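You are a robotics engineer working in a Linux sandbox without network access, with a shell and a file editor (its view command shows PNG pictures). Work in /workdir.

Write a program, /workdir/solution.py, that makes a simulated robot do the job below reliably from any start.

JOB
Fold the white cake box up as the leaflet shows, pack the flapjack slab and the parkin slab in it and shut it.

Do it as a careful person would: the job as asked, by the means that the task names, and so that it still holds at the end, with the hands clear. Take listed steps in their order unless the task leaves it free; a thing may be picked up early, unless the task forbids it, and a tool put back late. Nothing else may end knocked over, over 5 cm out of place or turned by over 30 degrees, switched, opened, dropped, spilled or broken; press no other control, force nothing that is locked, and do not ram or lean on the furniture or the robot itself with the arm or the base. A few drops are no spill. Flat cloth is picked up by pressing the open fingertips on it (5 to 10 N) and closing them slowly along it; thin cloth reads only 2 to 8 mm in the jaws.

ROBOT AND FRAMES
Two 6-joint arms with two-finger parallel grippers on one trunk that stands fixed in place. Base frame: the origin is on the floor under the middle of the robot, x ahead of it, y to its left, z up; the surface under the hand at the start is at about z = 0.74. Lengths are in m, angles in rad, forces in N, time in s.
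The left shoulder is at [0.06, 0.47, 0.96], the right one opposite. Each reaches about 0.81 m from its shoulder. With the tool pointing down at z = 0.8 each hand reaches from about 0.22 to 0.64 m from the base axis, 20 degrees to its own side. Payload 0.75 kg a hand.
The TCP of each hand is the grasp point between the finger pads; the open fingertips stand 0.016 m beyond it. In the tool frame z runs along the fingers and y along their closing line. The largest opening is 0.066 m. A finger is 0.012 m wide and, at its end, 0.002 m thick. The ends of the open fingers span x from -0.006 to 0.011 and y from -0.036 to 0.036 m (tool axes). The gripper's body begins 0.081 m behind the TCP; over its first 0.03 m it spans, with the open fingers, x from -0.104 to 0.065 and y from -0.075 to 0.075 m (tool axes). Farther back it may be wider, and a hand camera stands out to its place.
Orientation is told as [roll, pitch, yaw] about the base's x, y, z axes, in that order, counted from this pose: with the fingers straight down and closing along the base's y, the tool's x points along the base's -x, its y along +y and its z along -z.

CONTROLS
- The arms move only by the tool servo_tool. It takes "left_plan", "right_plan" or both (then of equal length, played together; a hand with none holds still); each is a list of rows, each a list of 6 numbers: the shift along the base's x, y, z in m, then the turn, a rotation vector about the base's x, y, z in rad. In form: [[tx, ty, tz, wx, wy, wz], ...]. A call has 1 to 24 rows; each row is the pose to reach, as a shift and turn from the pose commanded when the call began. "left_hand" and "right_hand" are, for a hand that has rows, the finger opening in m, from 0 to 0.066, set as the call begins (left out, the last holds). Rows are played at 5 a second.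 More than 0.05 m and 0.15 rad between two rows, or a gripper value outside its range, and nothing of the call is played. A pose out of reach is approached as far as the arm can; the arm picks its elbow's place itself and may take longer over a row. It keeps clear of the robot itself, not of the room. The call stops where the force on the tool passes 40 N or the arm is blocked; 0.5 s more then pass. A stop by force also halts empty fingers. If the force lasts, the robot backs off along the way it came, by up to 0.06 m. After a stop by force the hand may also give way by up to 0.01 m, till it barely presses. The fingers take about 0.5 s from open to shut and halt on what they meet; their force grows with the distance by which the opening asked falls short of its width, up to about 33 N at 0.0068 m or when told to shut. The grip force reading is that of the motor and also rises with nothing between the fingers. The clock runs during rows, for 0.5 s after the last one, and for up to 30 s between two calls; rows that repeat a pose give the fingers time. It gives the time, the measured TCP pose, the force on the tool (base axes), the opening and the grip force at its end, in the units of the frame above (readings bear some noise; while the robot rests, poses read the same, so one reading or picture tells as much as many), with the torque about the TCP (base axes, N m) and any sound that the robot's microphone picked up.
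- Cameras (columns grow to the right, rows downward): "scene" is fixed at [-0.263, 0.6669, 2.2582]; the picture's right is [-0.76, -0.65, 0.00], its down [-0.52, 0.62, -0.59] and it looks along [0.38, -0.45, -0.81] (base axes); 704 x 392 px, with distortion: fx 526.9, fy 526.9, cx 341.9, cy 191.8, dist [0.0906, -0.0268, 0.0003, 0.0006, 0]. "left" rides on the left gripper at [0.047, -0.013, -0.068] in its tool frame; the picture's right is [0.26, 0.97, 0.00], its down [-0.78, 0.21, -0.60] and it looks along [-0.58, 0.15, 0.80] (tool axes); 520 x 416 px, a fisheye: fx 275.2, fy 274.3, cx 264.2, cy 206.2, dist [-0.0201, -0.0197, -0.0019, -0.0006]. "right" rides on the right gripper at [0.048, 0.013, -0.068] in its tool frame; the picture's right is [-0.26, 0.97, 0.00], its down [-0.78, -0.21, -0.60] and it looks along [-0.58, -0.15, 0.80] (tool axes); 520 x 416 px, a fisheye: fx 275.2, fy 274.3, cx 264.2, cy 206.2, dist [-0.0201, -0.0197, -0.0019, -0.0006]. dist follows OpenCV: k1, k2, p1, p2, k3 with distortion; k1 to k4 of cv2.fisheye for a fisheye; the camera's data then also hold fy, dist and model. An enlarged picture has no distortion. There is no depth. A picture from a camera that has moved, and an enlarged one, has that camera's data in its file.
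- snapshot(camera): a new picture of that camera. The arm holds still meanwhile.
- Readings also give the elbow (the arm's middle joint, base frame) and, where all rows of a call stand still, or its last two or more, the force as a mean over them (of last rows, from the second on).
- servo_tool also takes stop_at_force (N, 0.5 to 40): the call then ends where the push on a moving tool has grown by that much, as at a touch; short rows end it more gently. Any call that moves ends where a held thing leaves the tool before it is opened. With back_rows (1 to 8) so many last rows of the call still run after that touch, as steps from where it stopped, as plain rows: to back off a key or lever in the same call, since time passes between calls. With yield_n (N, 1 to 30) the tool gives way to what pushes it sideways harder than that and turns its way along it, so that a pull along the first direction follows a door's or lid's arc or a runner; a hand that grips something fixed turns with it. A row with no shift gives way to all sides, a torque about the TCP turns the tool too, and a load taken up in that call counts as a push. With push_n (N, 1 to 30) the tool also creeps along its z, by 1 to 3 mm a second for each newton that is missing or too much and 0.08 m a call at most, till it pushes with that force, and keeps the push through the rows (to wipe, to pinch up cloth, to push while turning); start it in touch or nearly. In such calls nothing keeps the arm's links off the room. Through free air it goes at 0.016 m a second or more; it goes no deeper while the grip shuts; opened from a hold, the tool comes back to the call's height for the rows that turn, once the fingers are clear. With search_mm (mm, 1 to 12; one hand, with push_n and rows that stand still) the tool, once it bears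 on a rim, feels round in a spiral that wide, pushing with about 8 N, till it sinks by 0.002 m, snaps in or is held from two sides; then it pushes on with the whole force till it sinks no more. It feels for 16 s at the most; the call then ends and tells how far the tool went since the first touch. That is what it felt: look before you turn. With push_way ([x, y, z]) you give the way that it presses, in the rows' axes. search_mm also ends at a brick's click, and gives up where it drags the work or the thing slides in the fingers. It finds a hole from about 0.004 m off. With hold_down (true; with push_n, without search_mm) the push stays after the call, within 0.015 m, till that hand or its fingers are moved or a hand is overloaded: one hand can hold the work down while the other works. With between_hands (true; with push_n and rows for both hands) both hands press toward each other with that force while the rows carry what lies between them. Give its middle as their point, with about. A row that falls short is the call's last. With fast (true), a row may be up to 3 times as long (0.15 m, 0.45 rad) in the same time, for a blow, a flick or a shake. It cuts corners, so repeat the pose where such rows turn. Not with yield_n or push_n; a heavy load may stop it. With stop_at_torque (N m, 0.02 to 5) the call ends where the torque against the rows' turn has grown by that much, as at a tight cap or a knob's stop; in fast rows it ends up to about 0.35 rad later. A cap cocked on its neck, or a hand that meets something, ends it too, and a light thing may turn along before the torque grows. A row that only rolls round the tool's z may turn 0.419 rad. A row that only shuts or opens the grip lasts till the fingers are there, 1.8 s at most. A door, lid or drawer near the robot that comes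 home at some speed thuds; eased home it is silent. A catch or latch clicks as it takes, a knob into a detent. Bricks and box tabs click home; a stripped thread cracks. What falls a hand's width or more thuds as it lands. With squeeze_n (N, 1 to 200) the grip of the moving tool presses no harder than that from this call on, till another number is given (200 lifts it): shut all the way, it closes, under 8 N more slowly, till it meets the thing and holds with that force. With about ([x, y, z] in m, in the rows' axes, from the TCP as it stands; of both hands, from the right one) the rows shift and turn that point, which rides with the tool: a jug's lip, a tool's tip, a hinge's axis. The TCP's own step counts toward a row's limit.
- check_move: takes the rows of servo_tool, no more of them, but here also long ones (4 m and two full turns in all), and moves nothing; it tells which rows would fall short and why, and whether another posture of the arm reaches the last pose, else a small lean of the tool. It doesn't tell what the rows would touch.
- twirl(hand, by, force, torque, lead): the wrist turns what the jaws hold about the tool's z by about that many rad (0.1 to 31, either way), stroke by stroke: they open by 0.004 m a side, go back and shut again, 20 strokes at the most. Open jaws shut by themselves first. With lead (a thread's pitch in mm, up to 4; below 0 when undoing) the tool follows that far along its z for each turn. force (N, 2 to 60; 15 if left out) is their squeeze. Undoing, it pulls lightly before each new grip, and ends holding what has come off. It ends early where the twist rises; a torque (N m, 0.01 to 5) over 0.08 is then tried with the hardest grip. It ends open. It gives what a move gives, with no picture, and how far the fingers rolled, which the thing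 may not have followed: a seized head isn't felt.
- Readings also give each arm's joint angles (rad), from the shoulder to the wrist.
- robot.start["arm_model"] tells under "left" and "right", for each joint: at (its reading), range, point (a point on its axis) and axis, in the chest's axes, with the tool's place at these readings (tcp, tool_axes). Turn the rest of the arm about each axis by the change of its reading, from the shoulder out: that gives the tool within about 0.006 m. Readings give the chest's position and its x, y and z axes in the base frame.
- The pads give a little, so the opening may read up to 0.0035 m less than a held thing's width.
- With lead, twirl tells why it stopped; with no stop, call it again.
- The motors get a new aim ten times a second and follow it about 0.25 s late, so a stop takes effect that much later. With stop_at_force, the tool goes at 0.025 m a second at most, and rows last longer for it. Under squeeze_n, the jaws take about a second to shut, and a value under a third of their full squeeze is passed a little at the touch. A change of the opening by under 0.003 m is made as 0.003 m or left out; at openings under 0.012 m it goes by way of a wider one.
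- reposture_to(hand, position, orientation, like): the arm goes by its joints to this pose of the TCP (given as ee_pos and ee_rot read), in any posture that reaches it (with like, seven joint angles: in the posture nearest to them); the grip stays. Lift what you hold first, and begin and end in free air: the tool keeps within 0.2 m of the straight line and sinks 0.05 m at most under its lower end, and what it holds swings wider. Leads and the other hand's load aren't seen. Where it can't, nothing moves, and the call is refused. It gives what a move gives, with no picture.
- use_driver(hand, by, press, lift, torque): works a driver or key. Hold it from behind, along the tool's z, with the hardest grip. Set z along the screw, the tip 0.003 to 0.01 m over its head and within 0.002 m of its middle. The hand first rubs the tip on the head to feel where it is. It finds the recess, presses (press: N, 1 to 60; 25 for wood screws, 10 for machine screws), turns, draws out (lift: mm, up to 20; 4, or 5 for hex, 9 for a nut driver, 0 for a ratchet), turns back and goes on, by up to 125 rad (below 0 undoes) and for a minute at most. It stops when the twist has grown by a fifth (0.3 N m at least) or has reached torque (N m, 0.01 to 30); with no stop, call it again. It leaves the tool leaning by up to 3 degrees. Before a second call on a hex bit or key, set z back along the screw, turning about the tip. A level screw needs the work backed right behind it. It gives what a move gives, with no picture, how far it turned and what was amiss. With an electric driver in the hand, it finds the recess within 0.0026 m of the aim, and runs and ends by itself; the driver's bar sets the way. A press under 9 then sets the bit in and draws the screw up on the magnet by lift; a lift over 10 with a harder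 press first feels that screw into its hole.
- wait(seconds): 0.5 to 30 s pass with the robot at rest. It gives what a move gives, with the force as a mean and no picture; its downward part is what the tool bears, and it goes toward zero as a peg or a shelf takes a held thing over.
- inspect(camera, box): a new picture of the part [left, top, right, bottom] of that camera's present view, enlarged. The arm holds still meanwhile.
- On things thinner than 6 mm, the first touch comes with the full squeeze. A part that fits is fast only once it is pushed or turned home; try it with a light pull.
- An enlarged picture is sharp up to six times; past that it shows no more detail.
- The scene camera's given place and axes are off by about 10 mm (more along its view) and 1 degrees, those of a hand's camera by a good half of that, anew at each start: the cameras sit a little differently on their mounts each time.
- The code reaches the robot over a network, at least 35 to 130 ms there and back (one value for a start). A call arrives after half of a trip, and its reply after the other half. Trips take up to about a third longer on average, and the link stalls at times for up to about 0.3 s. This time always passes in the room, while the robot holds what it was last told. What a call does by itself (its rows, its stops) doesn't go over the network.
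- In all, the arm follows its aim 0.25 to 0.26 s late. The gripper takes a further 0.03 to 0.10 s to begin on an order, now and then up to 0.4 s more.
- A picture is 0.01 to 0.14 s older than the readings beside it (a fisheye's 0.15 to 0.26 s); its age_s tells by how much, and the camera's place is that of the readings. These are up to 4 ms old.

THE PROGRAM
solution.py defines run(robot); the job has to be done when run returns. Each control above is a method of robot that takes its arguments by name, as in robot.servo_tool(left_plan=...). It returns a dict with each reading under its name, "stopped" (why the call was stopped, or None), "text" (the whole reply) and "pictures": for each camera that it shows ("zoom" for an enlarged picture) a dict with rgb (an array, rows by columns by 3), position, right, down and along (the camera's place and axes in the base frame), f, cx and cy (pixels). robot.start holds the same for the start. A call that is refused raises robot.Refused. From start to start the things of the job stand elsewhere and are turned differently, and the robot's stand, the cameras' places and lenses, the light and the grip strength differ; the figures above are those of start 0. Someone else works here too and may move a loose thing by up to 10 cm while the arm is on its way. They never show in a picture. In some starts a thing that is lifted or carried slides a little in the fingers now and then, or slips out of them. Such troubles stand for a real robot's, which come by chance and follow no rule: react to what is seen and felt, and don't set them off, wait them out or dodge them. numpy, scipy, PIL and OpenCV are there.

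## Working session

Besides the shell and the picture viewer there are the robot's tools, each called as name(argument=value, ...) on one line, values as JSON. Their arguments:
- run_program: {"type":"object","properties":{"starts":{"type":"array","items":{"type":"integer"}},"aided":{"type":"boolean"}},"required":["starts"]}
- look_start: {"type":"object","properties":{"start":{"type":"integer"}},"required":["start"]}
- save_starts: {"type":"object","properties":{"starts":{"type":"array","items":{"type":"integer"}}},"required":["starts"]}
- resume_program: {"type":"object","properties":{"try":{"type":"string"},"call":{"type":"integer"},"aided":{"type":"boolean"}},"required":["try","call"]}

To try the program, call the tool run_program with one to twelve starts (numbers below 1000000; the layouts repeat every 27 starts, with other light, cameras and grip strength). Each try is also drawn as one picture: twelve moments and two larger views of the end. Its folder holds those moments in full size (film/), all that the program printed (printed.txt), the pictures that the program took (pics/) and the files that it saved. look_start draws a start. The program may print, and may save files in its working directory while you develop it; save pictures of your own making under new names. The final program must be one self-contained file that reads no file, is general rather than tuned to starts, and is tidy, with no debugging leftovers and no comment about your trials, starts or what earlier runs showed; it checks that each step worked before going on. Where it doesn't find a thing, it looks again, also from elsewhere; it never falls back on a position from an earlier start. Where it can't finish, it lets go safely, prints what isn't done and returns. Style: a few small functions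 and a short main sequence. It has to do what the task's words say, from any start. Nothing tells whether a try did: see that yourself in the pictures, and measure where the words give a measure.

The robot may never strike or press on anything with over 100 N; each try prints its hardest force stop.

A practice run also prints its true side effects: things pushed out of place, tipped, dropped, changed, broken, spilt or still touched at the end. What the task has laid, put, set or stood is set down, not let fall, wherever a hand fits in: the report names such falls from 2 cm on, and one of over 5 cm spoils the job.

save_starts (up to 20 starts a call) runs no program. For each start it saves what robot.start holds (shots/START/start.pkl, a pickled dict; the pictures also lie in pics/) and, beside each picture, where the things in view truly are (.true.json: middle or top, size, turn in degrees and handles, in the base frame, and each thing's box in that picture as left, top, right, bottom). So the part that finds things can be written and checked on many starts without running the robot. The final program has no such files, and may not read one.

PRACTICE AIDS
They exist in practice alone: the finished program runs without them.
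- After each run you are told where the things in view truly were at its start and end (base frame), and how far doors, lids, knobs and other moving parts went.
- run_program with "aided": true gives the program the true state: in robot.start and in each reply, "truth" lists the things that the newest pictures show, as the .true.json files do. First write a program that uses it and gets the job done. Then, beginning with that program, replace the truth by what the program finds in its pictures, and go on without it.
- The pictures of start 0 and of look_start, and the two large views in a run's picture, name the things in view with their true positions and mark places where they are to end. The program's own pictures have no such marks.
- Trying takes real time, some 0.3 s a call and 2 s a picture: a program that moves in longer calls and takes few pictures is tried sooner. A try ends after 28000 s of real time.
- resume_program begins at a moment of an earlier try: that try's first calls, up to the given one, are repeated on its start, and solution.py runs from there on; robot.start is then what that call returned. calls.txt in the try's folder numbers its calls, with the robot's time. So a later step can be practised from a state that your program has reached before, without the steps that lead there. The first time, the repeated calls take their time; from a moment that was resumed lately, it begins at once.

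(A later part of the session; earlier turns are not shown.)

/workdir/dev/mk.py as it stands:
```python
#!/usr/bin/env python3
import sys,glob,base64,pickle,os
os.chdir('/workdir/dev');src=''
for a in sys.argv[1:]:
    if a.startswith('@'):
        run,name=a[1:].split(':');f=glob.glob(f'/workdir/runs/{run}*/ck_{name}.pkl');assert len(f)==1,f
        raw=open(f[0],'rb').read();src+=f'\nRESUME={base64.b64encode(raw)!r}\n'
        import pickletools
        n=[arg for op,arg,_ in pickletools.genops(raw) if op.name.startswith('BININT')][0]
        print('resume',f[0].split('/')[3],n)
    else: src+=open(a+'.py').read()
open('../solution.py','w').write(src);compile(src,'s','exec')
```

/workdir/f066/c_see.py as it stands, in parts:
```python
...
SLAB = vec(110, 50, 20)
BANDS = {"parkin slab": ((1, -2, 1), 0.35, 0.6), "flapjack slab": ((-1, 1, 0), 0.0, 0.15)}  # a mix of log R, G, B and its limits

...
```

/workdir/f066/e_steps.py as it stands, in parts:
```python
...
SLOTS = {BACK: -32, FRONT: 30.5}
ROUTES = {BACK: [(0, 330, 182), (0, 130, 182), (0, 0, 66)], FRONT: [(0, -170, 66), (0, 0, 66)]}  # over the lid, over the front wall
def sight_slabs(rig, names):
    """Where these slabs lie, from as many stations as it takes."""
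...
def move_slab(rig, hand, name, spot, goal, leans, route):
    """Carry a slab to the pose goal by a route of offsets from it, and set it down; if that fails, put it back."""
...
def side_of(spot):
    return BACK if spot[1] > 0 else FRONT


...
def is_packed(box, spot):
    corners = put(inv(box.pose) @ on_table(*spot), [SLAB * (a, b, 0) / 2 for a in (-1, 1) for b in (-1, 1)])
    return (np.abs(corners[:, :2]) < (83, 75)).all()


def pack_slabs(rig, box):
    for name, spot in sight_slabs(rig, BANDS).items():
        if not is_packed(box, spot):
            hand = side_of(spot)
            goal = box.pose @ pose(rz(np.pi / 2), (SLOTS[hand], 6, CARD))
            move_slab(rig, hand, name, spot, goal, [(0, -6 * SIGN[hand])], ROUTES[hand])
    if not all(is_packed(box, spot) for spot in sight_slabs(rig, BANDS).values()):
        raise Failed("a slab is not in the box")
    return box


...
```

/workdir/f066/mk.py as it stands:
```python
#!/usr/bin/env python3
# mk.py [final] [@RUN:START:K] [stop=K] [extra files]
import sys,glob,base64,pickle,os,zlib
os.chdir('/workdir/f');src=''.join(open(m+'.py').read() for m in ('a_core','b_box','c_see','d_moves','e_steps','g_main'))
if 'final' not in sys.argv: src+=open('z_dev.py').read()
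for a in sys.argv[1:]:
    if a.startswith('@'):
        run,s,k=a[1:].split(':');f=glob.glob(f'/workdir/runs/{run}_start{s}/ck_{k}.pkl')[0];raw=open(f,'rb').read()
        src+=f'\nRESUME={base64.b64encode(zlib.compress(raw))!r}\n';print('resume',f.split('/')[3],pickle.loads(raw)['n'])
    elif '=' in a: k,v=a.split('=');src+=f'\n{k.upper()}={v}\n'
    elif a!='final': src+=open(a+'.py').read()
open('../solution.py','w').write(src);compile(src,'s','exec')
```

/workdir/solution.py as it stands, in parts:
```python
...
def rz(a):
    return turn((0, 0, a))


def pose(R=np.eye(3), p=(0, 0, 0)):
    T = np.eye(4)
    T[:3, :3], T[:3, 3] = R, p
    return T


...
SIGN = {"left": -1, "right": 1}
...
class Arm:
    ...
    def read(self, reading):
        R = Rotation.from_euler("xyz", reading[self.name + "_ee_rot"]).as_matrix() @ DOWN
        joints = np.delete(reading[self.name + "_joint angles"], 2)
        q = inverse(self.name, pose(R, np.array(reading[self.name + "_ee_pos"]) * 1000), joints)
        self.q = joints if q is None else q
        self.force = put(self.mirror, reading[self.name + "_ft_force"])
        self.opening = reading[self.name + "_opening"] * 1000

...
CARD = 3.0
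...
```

View /tmp/leaf.png

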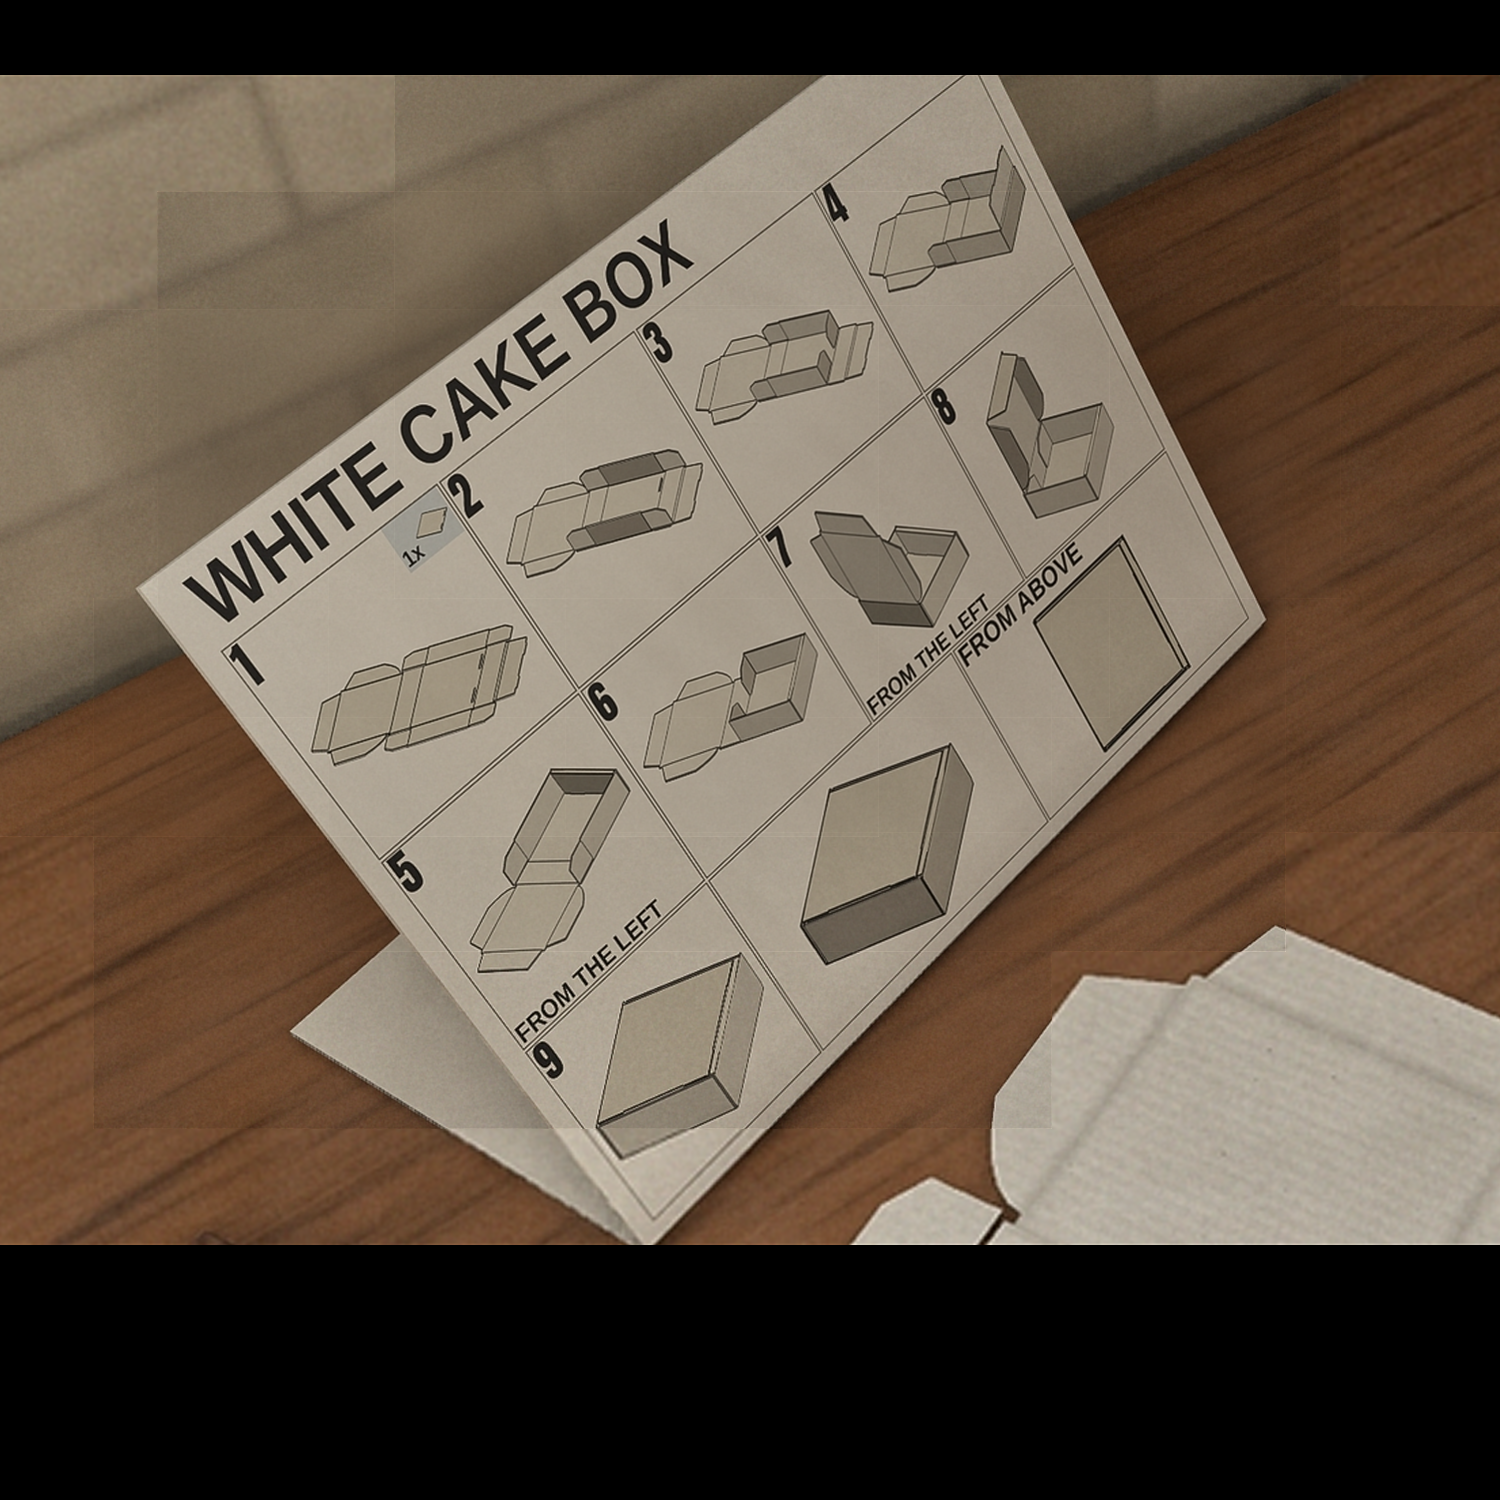

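View /workdir/runs/003_start7/pics/002_zoom.png

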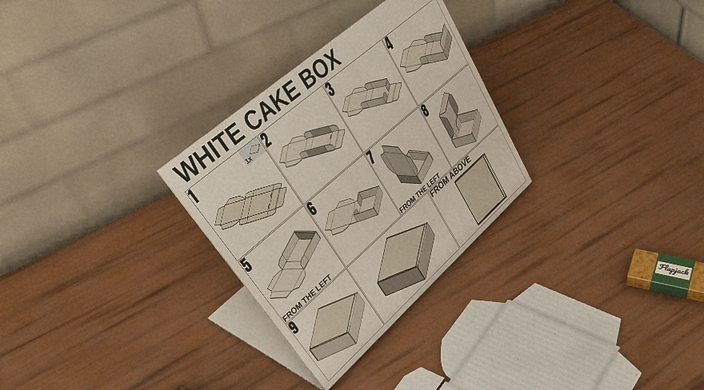

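```bash
cd /workdir/f; python3 - <<'E'
s=open('e_steps.py').read()
old='''    for name, spot in sight_slabs(rig, BANDS).items():
        if not is_packed(box, spot):
            hand = side_of(spot)
            goal = box.pose @ pose(rz(np.pi / 2), (SLOTS[hand], 6, CARD))
            move_slab(rig, hand, name, spot, goal, [(0, -6 * SIGN[hand])], ROUTES[hand])
'''
new='''    spots = sight_slabs(rig, BANDS)
    for name in BANDS:
        if not is_packed(box, spots[name]):
            hand = side_of(spots[name])
            goal = box.pose @ pose(rz(np.pi / 2), (SLOTS[hand], 6, CARD))
            move_slab(rig, hand, name, spots[name], goal, [(0, -6 * SIGN[hand])], ROUTES[hand])
'''
assert old in s;open('e_steps.py','w').write(s.replace(old,new))
s=open('c_see.py').read()
old='{"parkin slab": ((1, -2, 1), 0.35, 0.6), "flapjack slab": ((-1, 1, 0), 0.0, 0.15)}'
assert old in s;open('c_see.py','w').write(s.replace(old,'{"flapjack slab": ((-1, 1, 0), 0.0, 0.15), "parkin slab": ((1, -2, 1), 0.35, 0.6)}'))
E
./mk.py final; cp ../solution.py ../final_067.py; diff ../final_066.py ../final_067.py
```

```text
726c726
< BANDS = {"parkin slab": ((1, -2, 1), 0.35, 0.6), "flapjack slab": ((-1, 1, 0), 0.0, 0.15)}  # a mix of log R, G, B and its limits
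---
> BANDS = {"flapjack slab": ((-1, 1, 0), 0.0, 0.15), "parkin slab": ((1, -2, 1), 0.35, 0.6)}  # a mix of log R, G, B and its limits
1353,1355c1353,1356
<     for name, spot in sight_slabs(rig, BANDS).items():
<         if not is_packed(box, spot):
<             hand = side_of(spot)
---
>     spots = sight_slabs(rig, BANDS)
>     for name in BANDS:
>         if not is_packed(box, spots[name]):
>             hand = side_of(spots[name])
1357c1358
<             move_slab(rig, hand, name, spot, goal, [(0, -6 * SIGN[hand])], ROUTES[hand])
---
>             move_slab(rig, hand, name, spots[name], goal, [(0, -6 * SIGN[hand])], ROUTES[hand])
```

run_program(starts=[109,110,111,112,114,117,118,119,123,124,125,127], aided=false)

```text
start 109: the program ran to its end; ended at 1320 s after 679 calls; force stops 0; side effects: none; picture: runs/067_start109/film.png
truly, at the start (base frame, m): white cake box middle [0.4, 0.031, 0.741], turned 39.0 degrees; flapjack slab middle [0.385, -0.275, 0.75], turned -132.0 degrees; white cake box inside top [0.399, 0.032, 0.743], turned 39.0 degrees; parkin slab middle [0.304, 0.388, 0.75], turned 114.0 degrees; white cake box left front ear middle [0.381, -0.115, 0.741], turned to -0.0 degrees (shut 90.0, open 0.0); white cake box right lid wing middle [0.35, 0.246, 0.741], turned to 0.0 degrees (shut 90.0, open 0.0); white cake box right back ear middle [0.42, 0.175, 0.741], turned to 0.0 degrees (shut 90.0, open 0.0); white cake box left side middle [0.317, -0.035, 0.741], turned to 0.0 degrees (shut 90.0, open 0.0); white cake box lid middle [0.277, 0.184, 0.741], turned to -0.0 degrees (shut 90.0, open 0.0); white cake box back wall middle [0.337, 0.109, 0.741], turned to -0.0 degrees (shut 90.0, open 0.0); white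 cake box front wall middle [0.462, -0.048, 0.741], turned to -0.0 degrees (shut 90.0, open 0.0); white cake box wall top middle [0.479, -0.07, 0.741], turned to -0.0 degrees (shut 90.0, open 0.0); white cake box right side middle [0.482, 0.096, 0.741], turned to -0.0 degrees (shut 90.0, open 0.0); white cake box inner wall middle [0.496, -0.091, 0.741], turned to 0.0 degrees (shut 90.0, open 0.0); white cake box left back ear middle [0.255, 0.043, 0.741], turned to 0.0 degrees (shut 90.0, open 0.0); white cake box lid flap middle [0.221, 0.255, 0.741], turned to 0.0 degrees (shut 90.0, open 0.0)
truly, at the end (base frame, m): white cake box wall top middle [0.332, -0.094, 0.79], turned to 90.2 degrees (shut 90.0, open 0.0); white cake box front wall middle [0.332, -0.097, 0.766], turned to 89.4 degrees (shut 90.0, open 0.0); white cake box inner wall middle [0.332, -0.09, 0.766], turned to 89.0 degrees (shut 90.0, open 0.0); white cake box lid flap middle [0.332, -0.085, 0.768], turned to 86.3 degrees (shut 90.0, open 0.0); white cake box back wall middle [0.335, 0.058, 0.766], turned to 87.6 degrees (shut 90.0, open 0.0); white cake box lid middle [0.334, -0.013, 0.788], turned to 93.4 degrees (shut 90.0, open 0.0); white cake box right side middle [0.415, -0.022, 0.766], turned to 89.7 degrees (shut 90.0, open 0.0); white cake box left lid wing middle [0.26, -0.014, 0.77], turned to 99.1 degrees (shut 90.0, open 0.0); white cake box left side middle [0.252, -0.018, 0.766], turned to 89.7 degrees (shut 90.0, open 0.0)
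truly, parts that move: white cake box left front ear turns from 90 (shut) to 0 (open) degrees: -0 at the start, -20 to 135.8 on the way, 89.6 at the end; white cake box right lid wing turns from 90 (shut) to 0 (open) degrees: 0 at the start, 0 to 166.5 on the way, 97.8 at the end; white cake box right back ear turns from 90 (shut) to 0 (open) degrees: 0 at the start, -19.5 to 163.1 on the way, 90.7 at the end; white cake box left side turns from 90 (shut) to 0 (open) degrees: 0 at the start, 0 to 143.4 on the way, 89.7 at the end; white cake box lid turns from 90 (shut) to 0 (open) degrees: -0 at the start, -0.3 to 93.4 on the way, 93.4 at the end; white cake box back wall turns from 90 (shut) to 0 (open) degrees: -0 at the start, -0.2 to 90.6 on the way, 87.6 at the end; white cake box front wall turns from 90 (shut) to 0 (open) degrees: -0 at the start, -0 to 90.5 on the way, 89.4 at the end; white cake box wall top turns from 90 (shut) to 0 (open) degrees: -0 at the start, -0 to 97.3 on the way, 90.2 at the end
The box is folded, packed and shut.

start 110: the program ran to its end; ended at 1244 s after 631 calls; force stops 0; side effects: none; picture: runs/067_start110/film.png
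truly, at the start (base frame, m): white cake box middle [0.392, 0.07, 0.741], turned -165.0 degrees; flapjack slab middle [0.275, -0.322, 0.75], turned -161.0 degrees; white cake box inside top [0.393, 0.068, 0.743], turned -165.0 degrees; parkin slab middle [0.467, 0.364, 0.75], turned -141.0 degrees; white cake box right lid wing middle [0.352, -0.147, 0.741], turned to 0.0 degrees (shut 90.0, open 0.0); white cake box inner wall middle [0.352, 0.22, 0.741], turned to 0.0 degrees (shut 90.0, open 0.0); white cake box right back ear middle [0.317, -0.054, 0.741], turned to 0.0 degrees (shut 90.0, open 0.0); white cake box wall top middle [0.359, 0.194, 0.741], turned to -0.0 degrees (shut 90.0, open 0.0); white cake box left front ear middle [0.468, 0.196, 0.741], turned to -0.0 degrees (shut 90.0, open 0.0); white cake box front wall middle [0.366, 0.167, 0.741], turned to -0.0 degrees (shut 90.0, open 0.0); white cake box lid middle [0.444, -0.12, 0.741], turned to 0.0 degrees (shut 90.0, open 0.0); white cake box back wall middle [0.419, -0.027, 0.741], turned to -0.0 degrees (shut 90.0, open 0.0); white cake box lid flap middle [0.467, -0.207, 0.741], turned to 0.0 degrees (shut 90.0, open 0.0); white cake box right side middle [0.29, 0.042, 0.741], turned to -0.0 degrees (shut 90.0, open 0.0); white cake box right front ear middle [0.264, 0.141, 0.741], turned to -0.0 degrees (shut 90.0, open 0.0); white cake box left side middle [0.494, 0.097, 0.741], turned to -0.0 degrees (shut 90.0, open 0.0)
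truly, at the end (base frame, m): white cake box wall top middle [0.348, 0.088, 0.79], turned to 89.8 degrees (shut 90.0, open 0.0); white cake box front wall middle [0.348, 0.091, 0.766], turned to 89.4 degrees (shut 90.0, open 0.0); white cake box inner wall middle [0.347, 0.084, 0.766], turned to 89.4 degrees (shut 90.0, open 0.0); white cake box back wall middle [0.346, -0.064, 0.766], turned to 87.6 degrees (shut 90.0, open 0.0); white cake box lid middle [0.347, 0.007, 0.788], turned to 93.9 degrees (shut 90.0, open 0.0); white cake box right lid wing middle [0.273, 0.01, 0.769], turned to 99.3 degrees (shut 90.0, open 0.0); white cake box right side middle [0.265, 0.015, 0.766], turned to 89.7 degrees (shut 90.0, open 0.0); white cake box left side middle [0.428, 0.013, 0.766], turned to 89.7 degrees (shut 90.0, open 0.0)
truly, parts that move: white cake box right lid wing turns from 90 (shut) to 0 (open) degrees: 0 at the start, 0 to 168.9 on the way, 99.3 at the end; white cake box inner wall turns from 90 (shut) to 0 (open) degrees: 0 at the start, 0 to 108.6 on the way, 89.4 at the end; white cake box right back ear turns from 90 (shut) to 0 (open) degrees: 0 at the start, -20.3 to 155.5 on the way, 90.6 at the end; white cake box wall top turns from 90 (shut) to 0 (open) degrees: -0 at the start, -0 to 97.6 on the way, 89.8 at the end; white cake box left front ear turns from 90 (shut) to 0 (open) degrees: -0 at the start, -18.8 to 142.3 on the way, 89.6 at the end; white cake box front wall turns from 90 (shut) to 0 (open) degrees: -0 at the start, -0 to 90.6 on the way, 89.4 at the end; white cake box lid turns from 90 (shut) to 0 (open) degrees: 0 at the start, -0.3 to 93.9 on the way, 93.9 at the end; white cake box back wall turns from 90 (shut) to 0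 (open) degrees: -0 at the start, -0.5 to 91 on the way, 87.6 at the end
The box is folded, packed and shut.

start 111: the program ran to its end; ended at 1321 s after 670 calls; force stops 0; side effects: none; picture: runs/067_start111/film.png
truly, at the start (base frame, m): white cake box middle [0.423, -0.049, 0.741], turned 0.0 degrees; flapjack slab middle [0.517, -0.402, 0.75], turned 89.0 degrees; white cake box inside top [0.423, -0.047, 0.743], turned 0.0 degrees; parkin slab middle [0.362, 0.371, 0.75], turned 60.0 degrees; white cake box left lid wing middle [0.33, 0.152, 0.741], turned to 0.0 degrees (shut 90.0, open 0.0); white cake box wall top middle [0.422, -0.177, 0.741], turned to -0.0 degrees (shut 90.0, open 0.0); white cake box left back ear middle [0.319, 0.053, 0.741], turned to 0.0 degrees (shut 90.0, open 0.0); white cake box inner wall middle [0.422, -0.204, 0.741], turned to 0.0 degrees (shut 90.0, open 0.0); white cake box front wall middle [0.422, -0.149, 0.741], turned to -0.0 degrees (shut 90.0, open 0.0); white cake box left front ear middle [0.317, -0.15, 0.741], turned to -0.0 degrees (shut 90.0, open 0.0); white cake box lid middle [0.425, 0.148, 0.741], turned to 0.0 degrees (shut 90.0, open 0.0); white cake box back wall middle [0.424, 0.052, 0.741], turned to -0.0 degrees (shut 90.0, open 0.0); white cake box left side middle [0.317, -0.048, 0.741], turned to -0.0 degrees (shut 90.0, open 0.0); white cake box right front ear middle [0.528, -0.152, 0.741], turned to -0.0 degrees (shut 90.0, open 0.0); white cake box lid flap middle [0.426, 0.239, 0.741], turned to 0.0 degrees (shut 90.0, open 0.0); white cake box right lid wing middle [0.52, 0.15, 0.741], turned to 0.0 degrees (shut 90.0, open 0.0)
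truly, at the end (base frame, m): white cake box wall top middle [0.335, -0.092, 0.79], turned to 89.8 degrees (shut 90.0, open 0.0); white cake box front wall middle [0.335, -0.096, 0.766], turned to 89.4 degrees (shut 90.0, open 0.0); white cake box inner wall middle [0.335, -0.088, 0.766], turned to 89.4 degrees (shut 90.0, open 0.0); white cake box lid flap middle [0.335, -0.084, 0.769], turned to 86.7 degrees (shut 90.0, open 0.0); white cake box back wall middle [0.336, 0.059, 0.766], turned to 87.5 degrees (shut 90.0, open 0.0); white cake box lid middle [0.336, -0.012, 0.789], turned to 93.0 degrees (shut 90.0, open 0.0); white cake box left side middle [0.254, -0.018, 0.766], turned to 89.7 degrees (shut 90.0, open 0.0); white cake box right side middle [0.417, -0.019, 0.766], turned to 89.7 degrees (shut 90.0, open 0.0)
truly, parts that move: white cake box left lid wing turns from 90 (shut) to 0 (open) degrees: 0 at the start, 0 to 168.6 on the way, 99.3 at the end; white cake box wall top turns from 90 (shut) to 0 (open) degrees: -0 at the start, -0 to 97.9 on the way, 89.8 at the end; white cake box left back ear turns from 90 (shut) to 0 (open) degrees: 0 at the start, -24.4 to 159.9 on the way, 90.2 at the end; white cake box inner wall turns from 90 (shut) to 0 (open) degrees: 0 at the start, 0 to 111.6 on the way, 89.4 at the end; white cake box front wall turns from 90 (shut) to 0 (open) degrees: -0 at the start, -0 to 90.5 on the way, 89.4 at the end; white cake box left front ear turns from 90 (shut) to 0 (open) degrees: -0 at the start, -24.5 to 141.4 on the way, 89.6 at the end; white cake box lid turns from 90 (shut) to 0 (open) degrees: 0 at the start, -0.3 to 93 on the way, 93 at the end; white cake box back wall turns from 90 (shut) to 0 (open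) degrees: -0 at the start, -0.5 to 90.6 on the way, 87.5 at the end
The box is folded, packed and shut.

start 112: the program ran to its end; ended at 1244 s after 615 calls; force stops 0; side effects: none; picture: runs/067_start112/film.png
truly, at the start (base frame, m): white cake box middle [0.396, -0.109, 0.741], turned -5.0 degrees; flapjack slab middle [0.517, -0.426, 0.75], turned -117.0 degrees; white cake box inside top [0.396, -0.108, 0.743], turned -5.0 degrees; parkin slab middle [0.305, 0.37, 0.75], turned -129.0 degrees; white cake box left lid wing middle [0.317, 0.097, 0.741], turned to 0.0 degrees (shut 90.0, open 0.0); white cake box inner wall middle [0.384, -0.264, 0.741], turned to 0.0 degrees (shut 90.0, open 0.0); white cake box wall top middle [0.386, -0.237, 0.741], turned to -0.0 degrees (shut 90.0, open 0.0); white cake box lid middle [0.412, 0.086, 0.741], turned to 0.0 degrees (shut 90.0, open 0.0); white cake box front wall middle [0.388, -0.21, 0.741], turned to -0.0 degrees (shut 90.0, open 0.0); white cake box lid flap middle [0.419, 0.177, 0.741], turned to 0.0 degrees (shut 90.0, open 0.0); white cake box left back ear middle [0.299, -0.001, 0.741], turned to 0.0 degrees (shut 90.0, open 0.0); white cake box right front ear middle [0.493, -0.22, 0.741], turned to -0.0 degrees (shut 90.0, open 0.0); white cake box back wall middle [0.404, -0.009, 0.741], turned to -0.0 degrees (shut 90.0, open 0.0); white cake box left front ear middle [0.283, -0.203, 0.741], turned to -0.0 degrees (shut 90.0, open 0.0); white cake box right lid wing middle [0.507, 0.082, 0.741], turned to 0.0 degrees (shut 90.0, open 0.0); white cake box right side middle [0.501, -0.118, 0.741], turned to -0.0 degrees (shut 90.0, open 0.0)
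truly, at the end (base frame, m): white cake box wall top middle [0.345, -0.09, 0.79], turned to 90.2 degrees (shut 90.0, open 0.0); white cake box front wall middle [0.345, -0.094, 0.766], turned to 89.4 degrees (shut 90.0, open 0.0); white cake box lid flap middle [0.345, -0.082, 0.77], turned to 87.1 degrees (shut 90.0, open 0.0); white cake box back wall middle [0.345, 0.061, 0.766], turned to 87.5 degrees (shut 90.0, open 0.0); white cake box lid middle [0.345, -0.01, 0.789], turned to 92.5 degrees (shut 90.0, open 0.0); white cake box left lid wing middle [0.271, -0.013, 0.771], turned to 100.4 degrees (shut 90.0, open 0.0); white cake box left side middle [0.263, -0.017, 0.766], turned to 89.9 degrees (shut 90.0, open 0.0); white cake box right side middle [0.427, -0.017, 0.766], turned to 89.7 degrees (shut 90.0, open 0.0)
truly, parts that move: white cake box left lid wing turns from 90 (shut) to 0 (open) degrees: 0 at the start, 0 to 170.8 on the way, 100.4 at the end; white cake box inner wall turns from 90 (shut) to 0 (open) degrees: 0 at the start, 0 to 108.4 on the way, 89 at the end; white cake box wall top turns from 90 (shut) to 0 (open) degrees: -0 at the start, -0 to 97.6 on the way, 90.2 at the end; white cake box lid turns from 90 (shut) to 0 (open) degrees: 0 at the start, -0.4 to 92.5 on the way, 92.5 at the end; white cake box front wall turns from 90 (shut) to 0 (open) degrees: -0 at the start, -0 to 90.5 on the way, 89.4 at the end; white cake box lid flap turns from 90 (shut) to 0 (open) degrees: 0 at the start, 0 to 123.8 on the way, 87.1 at the end; white cake box left back ear turns from 90 (shut) to 0 (open) degrees: 0 at the start, -19.8 to 159.1 on the way, 90.2 at the end; white cake box right front ear turns from 90 (shut) to 0 (open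) degrees: -0 at the start, -13.7 to 142.5 on the way, 89.6 at the end
The box is folded, packed and shut.

start 114: the program ran to its end; ended at 1231 s after 631 calls; force stops 0; side effects: none; picture: runs/067_start114/film.png
truly, at the start (base frame, m): white cake box middle [0.384, -0.069, 0.741], turned 0.0 degrees; flapjack slab middle [0.555, -0.346, 0.75], turned 44.0 degrees; white cake box inside top [0.384, -0.067, 0.743], turned 0.0 degrees; parkin slab middle [0.569, 0.322, 0.75], turned 42.0 degrees; white cake box wall top middle [0.383, -0.197, 0.741], turned to -0.0 degrees (shut 90.0, open 0.0); white cake box front wall middle [0.384, -0.17, 0.741], turned to -0.0 degrees (shut 90.0, open 0.0); white cake box inner wall middle [0.383, -0.224, 0.741], turned to 0.0 degrees (shut 90.0, open 0.0); white cake box left front ear middle [0.278, -0.171, 0.741], turned to -0.0 degrees (shut 90.0, open 0.0); white cake box right front ear middle [0.489, -0.172, 0.741], turned to -0.0 degrees (shut 90.0, open 0.0); white cake box left side middle [0.279, -0.068, 0.741], turned to -0.0 degrees (shut 90.0, open 0.0); white cake box right side middle [0.49, -0.07, 0.741], turned to -0.0 degrees (shut 90.0, open 0.0); white cake box left lid wing middle [0.291, 0.131, 0.741], turned to 0.0 degrees (shut 90.0, open 0.0); white cake box left back ear middle [0.28, 0.032, 0.741], turned to 0.0 degrees (shut 90.0, open 0.0); white cake box back wall middle [0.385, 0.032, 0.741], turned to -0.0 degrees (shut 90.0, open 0.0); white cake box lid middle [0.386, 0.127, 0.741], turned to 0.0 degrees (shut 90.0, open 0.0); white cake box right back ear middle [0.491, 0.03, 0.741], turned to 0.0 degrees (shut 90.0, open 0.0)
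truly, at the end (base frame, m): white cake box wall top middle [0.342, -0.093, 0.79], turned to 89.8 degrees (shut 90.0, open 0.0); white cake box front wall middle [0.342, -0.096, 0.766], turned to 89.4 degrees (shut 90.0, open 0.0); white cake box inner wall middle [0.342, -0.089, 0.766], turned to 89.3 degrees (shut 90.0, open 0.0); white cake box back wall middle [0.342, 0.058, 0.766], turned to 87.6 degrees (shut 90.0, open 0.0); white cake box lid middle [0.342, -0.012, 0.788], turned to 93.9 degrees (shut 90.0, open 0.0); white cake box left side middle [0.26, -0.019, 0.766], turned to 89.9 degrees (shut 90.0, open 0.0); white cake box right side middle [0.424, -0.019, 0.766], turned to 89.7 degrees (shut 90.0, open 0.0)
truly, parts that move: white cake box wall top turns from 90 (shut) to 0 (open) degrees: -0 at the start, -0 to 98.5 on the way, 89.8 at the end; white cake box front wall turns from 90 (shut) to 0 (open) degrees: -0 at the start, -0 to 90.6 on the way, 89.4 at the end; white cake box inner wall turns from 90 (shut) to 0 (open) degrees: 0 at the start, 0 to 106.7 on the way, 89.3 at the end; white cake box left front ear turns from 90 (shut) to 0 (open) degrees: -0 at the start, -20.7 to 145.6 on the way, 89.6 at the end; white cake box right front ear turns from 90 (shut) to 0 (open) degrees: -0 at the start, -14 to 141.2 on the way, 89.6 at the end; white cake box left side turns from 90 (shut) to 0 (open) degrees: -0 at the start, -0 to 143.6 on the way, 89.9 at the end; white cake box right side turns from 90 (shut) to 0 (open) degrees: -0 at the start, -0 to 141.2 on the way, 89.7 at the end; white cake box left lid wing turns from 90 (shut) to 0 (open) degrees: 0 at the start, 0 to 170.2 on the way, 99.9 at the end
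The box is folded, packed and shut.

start 117: the program ran to its end; ended at 1381 s after 689 calls; force stops 0; side effects: none; picture: runs/067_start117/film.png
truly, at the start (base frame, m): white cake box middle [0.45, -0.102, 0.741], turned 23.0 degrees; flapjack slab middle [0.342, -0.338, 0.75], turned 3.0 degrees; white cake box inside top [0.45, -0.1, 0.743], turned 23.0 degrees; parkin slab middle [0.541, 0.326, 0.75], turned -47.0 degrees; white cake box lid middle [0.375, 0.079, 0.741], turned to 0.0 degrees (shut 90.0, open 0.0); white cake box lid flap middle [0.34, 0.163, 0.741], turned to 0.0 degrees (shut 90.0, open 0.0); white cake box left lid wing middle [0.286, 0.046, 0.741], turned to 0.0 degrees (shut 90.0, open 0.0); white cake box right lid wing middle [0.461, 0.119, 0.741], turned to 0.0 degrees (shut 90.0, open 0.0); white cake box back wall middle [0.411, -0.009, 0.741], turned to -0.0 degrees (shut 90.0, open 0.0); white cake box left back ear middle [0.314, -0.05, 0.741], turned to 0.0 degrees (shut 90.0, open 0.0); white cake box left side middle [0.353, -0.142, 0.741], turned to -0.0 degrees (shut 90.0, open 0.0); white cake box left front ear middle [0.392, -0.237, 0.741], turned to -0.0 degrees (shut 90.0, open 0.0); white cake box right back ear middle [0.509, 0.031, 0.741], turned to 0.0 degrees (shut 90.0, open 0.0); white cake box front wall middle [0.489, -0.195, 0.741], turned to -0.0 degrees (shut 90.0, open 0.0); white cake box wall top middle [0.5, -0.22, 0.741], turned to -0.0 degrees (shut 90.0, open 0.0); white cake box inner wall middle [0.51, -0.245, 0.741], turned to 0.0 degrees (shut 90.0, open 0.0)
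truly, at the end (base frame, m): white cake box wall top middle [0.348, -0.089, 0.79], turned to 89.8 degrees (shut 90.0, open 0.0); white cake box front wall middle [0.348, -0.092, 0.766], turned to 89.4 degrees (shut 90.0, open 0.0); white cake box lid flap middle [0.348, -0.081, 0.771], turned to 87.4 degrees (shut 90.0, open 0.0); white cake box inner wall middle [0.348, -0.085, 0.766], turned to 89.3 degrees (shut 90.0, open 0.0); white cake box back wall middle [0.347, 0.062, 0.766], turned to 87.5 degrees (shut 90.0, open 0.0); white cake box lid middle [0.348, -0.008, 0.79], turned to 92.2 degrees (shut 90.0, open 0.0); white cake box left lid wing middle [0.273, -0.012, 0.772], turned to 98.4 degrees (shut 90.0, open 0.0); white cake box left side middle [0.266, -0.016, 0.766], turned to 89.7 degrees (shut 90.0, open 0.0); white cake box right side middle [0.429, -0.015, 0.766], turned to 89.7 degrees (shut 90.0, open 0.0)
truly, parts that move: white cake box lid turns from 90 (shut) to 0 (open) degrees: 0 at the start, -0.3 to 92.4 on the way, 92.2 at the end; white cake box lid flap turns from 90 (shut) to 0 (open) degrees: 0 at the start, 0 to 130.9 on the way, 87.4 at the end; white cake box left lid wing turns from 90 (shut) to 0 (open) degrees: 0 at the start, 0 to 167.1 on the way, 98.4 at the end; white cake box right lid wing turns from 90 (shut) to 0 (open) degrees: 0 at the start, 0 to 169.1 on the way, 99.4 at the end; white cake box back wall turns from 90 (shut) to 0 (open) degrees: -0 at the start, -0.2 to 90.6 on the way, 87.5 at the end; white cake box left back ear turns from 90 (shut) to 0 (open) degrees: 0 at the start, -20.7 to 158.8 on the way, 90.5 at the end; white cake box left side turns from 90 (shut) to 0 (open) degrees: -0 at the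 start, -0 to 143.6 on the way, 89.7 at the end; white cake box left front ear turns from 90 (shut) to 0 (open) degrees: -0 at the start, -20.7 to 147.7 on the way, 89.6 at the end
The box is folded, packed and shut.

start 118: the program ran to its end; ended at 1241 s after 632 calls; force stops 0; side effects: none; picture: runs/067_start118/film.png
truly, at the start (base frame, m): white cake box middle [0.354, -0.033, 0.741], turned -32.0 degrees; flapjack slab middle [0.295, -0.283, 0.75], turned -45.0 degrees; white cake box inside top [0.355, -0.031, 0.743], turned -32.0 degrees; parkin slab middle [0.298, 0.386, 0.75], turned -76.0 degrees; white cake box left lid wing middle [0.381, 0.187, 0.741], turned to 0.0 degrees (shut 90.0, open 0.0); white cake box lid middle [0.46, 0.133, 0.741], turned to 0.0 degrees (shut 90.0, open 0.0); white cake box lid flap middle [0.508, 0.21, 0.741], turned to 0.0 degrees (shut 90.0, open 0.0); white cake box left back ear middle [0.319, 0.108, 0.741], turned to 0.0 degrees (shut 90.0, open 0.0); white cake box back wall middle [0.408, 0.052, 0.741], turned to -0.0 degrees (shut 90.0, open 0.0); white cake box front wall middle [0.3, -0.118, 0.741], turned to -0.0 degrees (shut 90.0, open 0.0); white cake box wall top middle [0.286, -0.141, 0.741], turned to -0.0 degrees (shut 90.0, open 0.0); white cake box inner wall middle [0.271, -0.164, 0.741], turned to 0.0 degrees (shut 90.0, open 0.0); white cake box right front ear middle [0.388, -0.176, 0.741], turned to -0.0 degrees (shut 90.0, open 0.0); white cake box right lid wing middle [0.542, 0.084, 0.741], turned to 0.0 degrees (shut 90.0, open 0.0); white cake box right side middle [0.443, -0.089, 0.741], turned to -0.0 degrees (shut 90.0, open 0.0); white cake box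 left front ear middle [0.21, -0.063, 0.741], turned to -0.0 degrees (shut 90.0, open 0.0)
truly, at the end (base frame, m): white cake box wall top middle [0.336, -0.088, 0.79], turned to 90.4 degrees (shut 90.0, open 0.0); white cake box front wall middle [0.336, -0.092, 0.766], turned to 89.4 degrees (shut 90.0, open 0.0); white cake box lid flap middle [0.336, -0.08, 0.771], turned to 87.5 degrees (shut 90.0, open 0.0); white cake box back wall middle [0.337, 0.063, 0.766], turned to 87.4 degrees (shut 90.0, open 0.0); white cake box lid middle [0.337, -0.008, 0.79], turned to 92.0 degrees (shut 90.0, open 0.0); white cake box left lid wing middle [0.262, -0.01, 0.772], turned to 98.0 degrees (shut 90.0, open 0.0); white cake box right side middle [0.418, -0.016, 0.766], turned to 89.7 degrees (shut 90.0, open 0.0); white cake box left side middle [0.255, -0.014, 0.766], turned to 89.7 degrees (shut 90.0, open 0.0)
truly, parts that move: white cake box left lid wing turns from 90 (shut) to 0 (open) degrees: 0 at the start, 0 to 166.4 on the way, 98 at the end; white cake box lid turns from 90 (shut) to 0 (open) degrees: 0 at the start, -0.3 to 92.6 on the way, 92 at the end; white cake box lid flap turns from 90 (shut) to 0 (open) degrees: 0 at the start, 0 to 128.1 on the way, 87.5 at the end; white cake box left back ear turns from 90 (shut) to 0 (open) degrees: 0 at the start, -19.5 to 154 on the way, 89.9 at the end; white cake box back wall turns from 90 (shut) to 0 (open) degrees: -0 at the start, -0.4 to 90.7 on the way, 87.4 at the end; white cake box front wall turns from 90 (shut) to 0 (open) degrees: -0 at the start, -0 to 90.5 on the way, 89.4 at the end; white cake box wall top turns from 90 (shut) to 0 (open) degrees: -0 at the start, -0 to 98.2 on the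 way, 90.4 at the end; white cake box inner wall turns from 90 (shut) to 0 (open) degrees: 0 at the start, 0 to 109.2 on the way, 88.7 at the end
The box is folded, packed and shut.

start 119: the program ran to its end; ended at 1204 s after 614 calls; force stops 0; side effects: none; picture: runs/067_start119/film.png
truly, at the start (base frame, m): white cake box middle [0.336, 0.004, 0.741], turned 1.0 degrees; flapjack slab middle [0.413, -0.319, 0.75], turned -60.0 degrees; white cake box inside top [0.336, 0.006, 0.743], turned 1.0 degrees; parkin slab middle [0.545, 0.309, 0.75], turned 88.0 degrees; white cake box wall top middle [0.338, -0.124, 0.741], turned to -0.0 degrees (shut 90.0, open 0.0); white cake box front wall middle [0.338, -0.097, 0.741], turned to -0.0 degrees (shut 90.0, open 0.0); white cake box inner wall middle [0.339, -0.151, 0.741], turned to 0.0 degrees (shut 90.0, open 0.0); white cake box left front ear middle [0.232, -0.101, 0.741], turned to -0.0 degrees (shut 90.0, open 0.0); white cake box back wall middle [0.333, 0.105, 0.741], turned to -0.0 degrees (shut 90.0, open 0.0); white cake box right front ear middle [0.443, -0.096, 0.741], turned to -0.0 degrees (shut 90.0, open 0.0); white cake box lid middle [0.331, 0.2, 0.741], turned to 0.0 degrees (shut 90.0, open 0.0); white cake box left back ear middle [0.228, 0.102, 0.741], turned to 0.0 degrees (shut 90.0, open 0.0); white cake box right back ear middle [0.439, 0.107, 0.741], turned to 0.0 degrees (shut 90.0, open 0.0); white cake box left side middle [0.23, 0.002, 0.741], turned to -0.0 degrees (shut 90.0, open 0.0); white cake box left lid wing middle [0.236, 0.201, 0.741], turned to 0.0 degrees (shut 90.0, open 0.0); white cake box right lid wing middle [0.427, 0.205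, 0.741], turned to 0.0 degrees (shut 90.0, open 0.0)
truly, at the end (base frame, m): white cake box wall top middle [0.342, -0.089, 0.79], turned to 87.9 degrees (shut 90.0, open 0.0); white cake box front wall middle [0.342, -0.093, 0.766], turned to 89.4 degrees (shut 90.0, open 0.0); white cake box inner wall middle [0.342, -0.086, 0.766], turned to 91.3 degrees (shut 90.0, open 0.0); white cake box lid flap middle [0.342, -0.081, 0.767], turned to 86.1 degrees (shut 90.0, open 0.0); white cake box back wall middle [0.342, 0.062, 0.766], turned to 87.5 degrees (shut 90.0, open 0.0); white cake box lid middle [0.342, -0.009, 0.788], turned to 93.5 degrees (shut 90.0, open 0.0); white cake box left side middle [0.26, -0.016, 0.766], turned to 89.7 degrees (shut 90.0, open 0.0); white cake box right side middle [0.423, -0.016, 0.766], turned to 89.7 degrees (shut 90.0, open 0.0)
truly, parts that move: white cake box wall top turns from 90 (shut) to 0 (open) degrees: -0 at the start, -0 to 97.5 on the way, 87.9 at the end; white cake box front wall turns from 90 (shut) to 0 (open) degrees: -0 at the start, -0 to 90.6 on the way, 89.4 at the end; white cake box inner wall turns from 90 (shut) to 0 (open) degrees: 0 at the start, 0 to 108.6 on the way, 91.3 at the end; white cake box left front ear turns from 90 (shut) to 0 (open) degrees: -0 at the start, -13.3 to 142 on the way, 89.6 at the end; white cake box back wall turns from 90 (shut) to 0 (open) degrees: -0 at the start, -0.4 to 90.6 on the way, 87.5 at the end; white cake box right front ear turns from 90 (shut) to 0 (open) degrees: -0 at the start, -18.7 to 141.4 on the way, 89.6 at the end; white cake box lid turns from 90 (shut) to 0 (open) degrees: 0 at the start, -0.4 to 93.5 on the way, 93.5 at the end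; white cake box left back ear turns from 90 (shut) to 0 (open) degrees: 0 at the start, -13.2 to 157.4 on the way, 90.3 at the end
The box is folded, packed and shut.

start 123: the program ran to its end; ended at 1260 s after 642 calls; force stops 0; side effects: none; picture: runs/067_start123/film.png
truly, at the start (base frame, m): white cake box middle [0.435, -0.028, 0.741], turned 126.0 degrees; flapjack slab middle [0.34, -0.464, 0.75], turned 83.0 degrees; white cake box inside top [0.433, -0.029, 0.743], turned 126.0 degrees; parkin slab middle [0.453, 0.281, 0.75], turned 63.0 degrees; white cake box left back ear middle [0.417, -0.173, 0.741], turned to 0.0 degrees (shut 90.0, open 0.0); white cake box right side middle [0.372, 0.057, 0.741], turned to 0.0 degrees (shut 90.0, open 0.0); white cake box left lid wing middle [0.331, -0.224, 0.741], turned to 0.0 degrees (shut 90.0, open 0.0); white cake box right back ear middle [0.292, -0.003, 0.741], turned to 0.0 degrees (shut 90.0, open 0.0); white cake box left side middle [0.498, -0.113, 0.741], turned to -0.0 degrees (shut 90.0, open 0.0); white cake box right front ear middle [0.454, 0.117, 0.741], turned to -0.0 degrees (shut 90.0, open 0.0); white cake box back wall middle [0.354, -0.088, 0.741], turned to -0.0 degrees (shut 90.0, open 0.0); white cake box front wall middle [0.516, 0.032, 0.741], turned to -0.0 degrees (shut 90.0, open 0.0); white cake box lid middle [0.277, -0.145, 0.741], turned to 0.0 degrees (shut 90.0, open 0.0); white cake box right lid wing middle [0.218, -0.07, 0.741], turned to 0.0 degrees (shut 90.0, open 0.0); white cake box wall top middle [0.538, 0.048, 0.741], turned to -0.0 degrees (shut 90.0, open 0.0); white cake box inner wall middle [0.56, 0.064, 0.741], turned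 to 0.0 degrees (shut 90.0, open 0.0)
truly, at the end (base frame, m): white cake box wall top middle [0.34, 0.098, 0.79], turned to 89.8 degrees (shut 90.0, open 0.0); white cake box front wall middle [0.34, 0.101, 0.766], turned to 89.4 degrees (shut 90.0, open 0.0); white cake box inner wall middle [0.34, 0.094, 0.766], turned to 89.4 degrees (shut 90.0, open 0.0); white cake box back wall middle [0.343, -0.054, 0.766], turned to 87.6 degrees (shut 90.0, open 0.0); white cake box lid middle [0.341, 0.017, 0.787], turned to 94.0 degrees (shut 90.0, open 0.0); white cake box left side middle [0.423, 0.025, 0.766], turned to 89.7 degrees (shut 90.0, open 0.0); white cake box right side middle [0.26, 0.023, 0.766], turned to 89.7 degrees (shut 90.0, open 0.0)
truly, parts that move: white cake box left back ear turns from 90 (shut) to 0 (open) degrees: 0 at the start, -18.7 to 162.2 on the way, 90.3 at the end; white cake box right side turns from 90 (shut) to 0 (open) degrees: 0 at the start, 0 to 143.6 on the way, 89.7 at the end; white cake box left lid wing turns from 90 (shut) to 0 (open) degrees: 0 at the start, 0 to 170.7 on the way, 100.4 at the end; white cake box right back ear turns from 90 (shut) to 0 (open) degrees: 0 at the start, -20.5 to 150.9 on the way, 89.4 at the end; white cake box left side turns from 90 (shut) to 0 (open) degrees: -0 at the start, -0 to 142.9 on the way, 89.7 at the end; white cake box right front ear turns from 90 (shut) to 0 (open) degrees: -0 at the start, -20.6 to 142.4 on the way, 89.6 at the end; white cake box back wall turns from 90 (shut) to 0 (open) degrees: -0 at the start, -0.1 to 90.6 on the way, 87.6 at the end; white cake box front wall turns from 90 (shut) to 0 (open) degrees: -0 at the start, -0 to 90.5 on the way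, 89.4 at the end
The box is folded, packed and shut.

start 124: the program ran to its end; ended at 1328 s after 684 calls; force stops 0; side effects: none; picture: runs/067_start124/film.png
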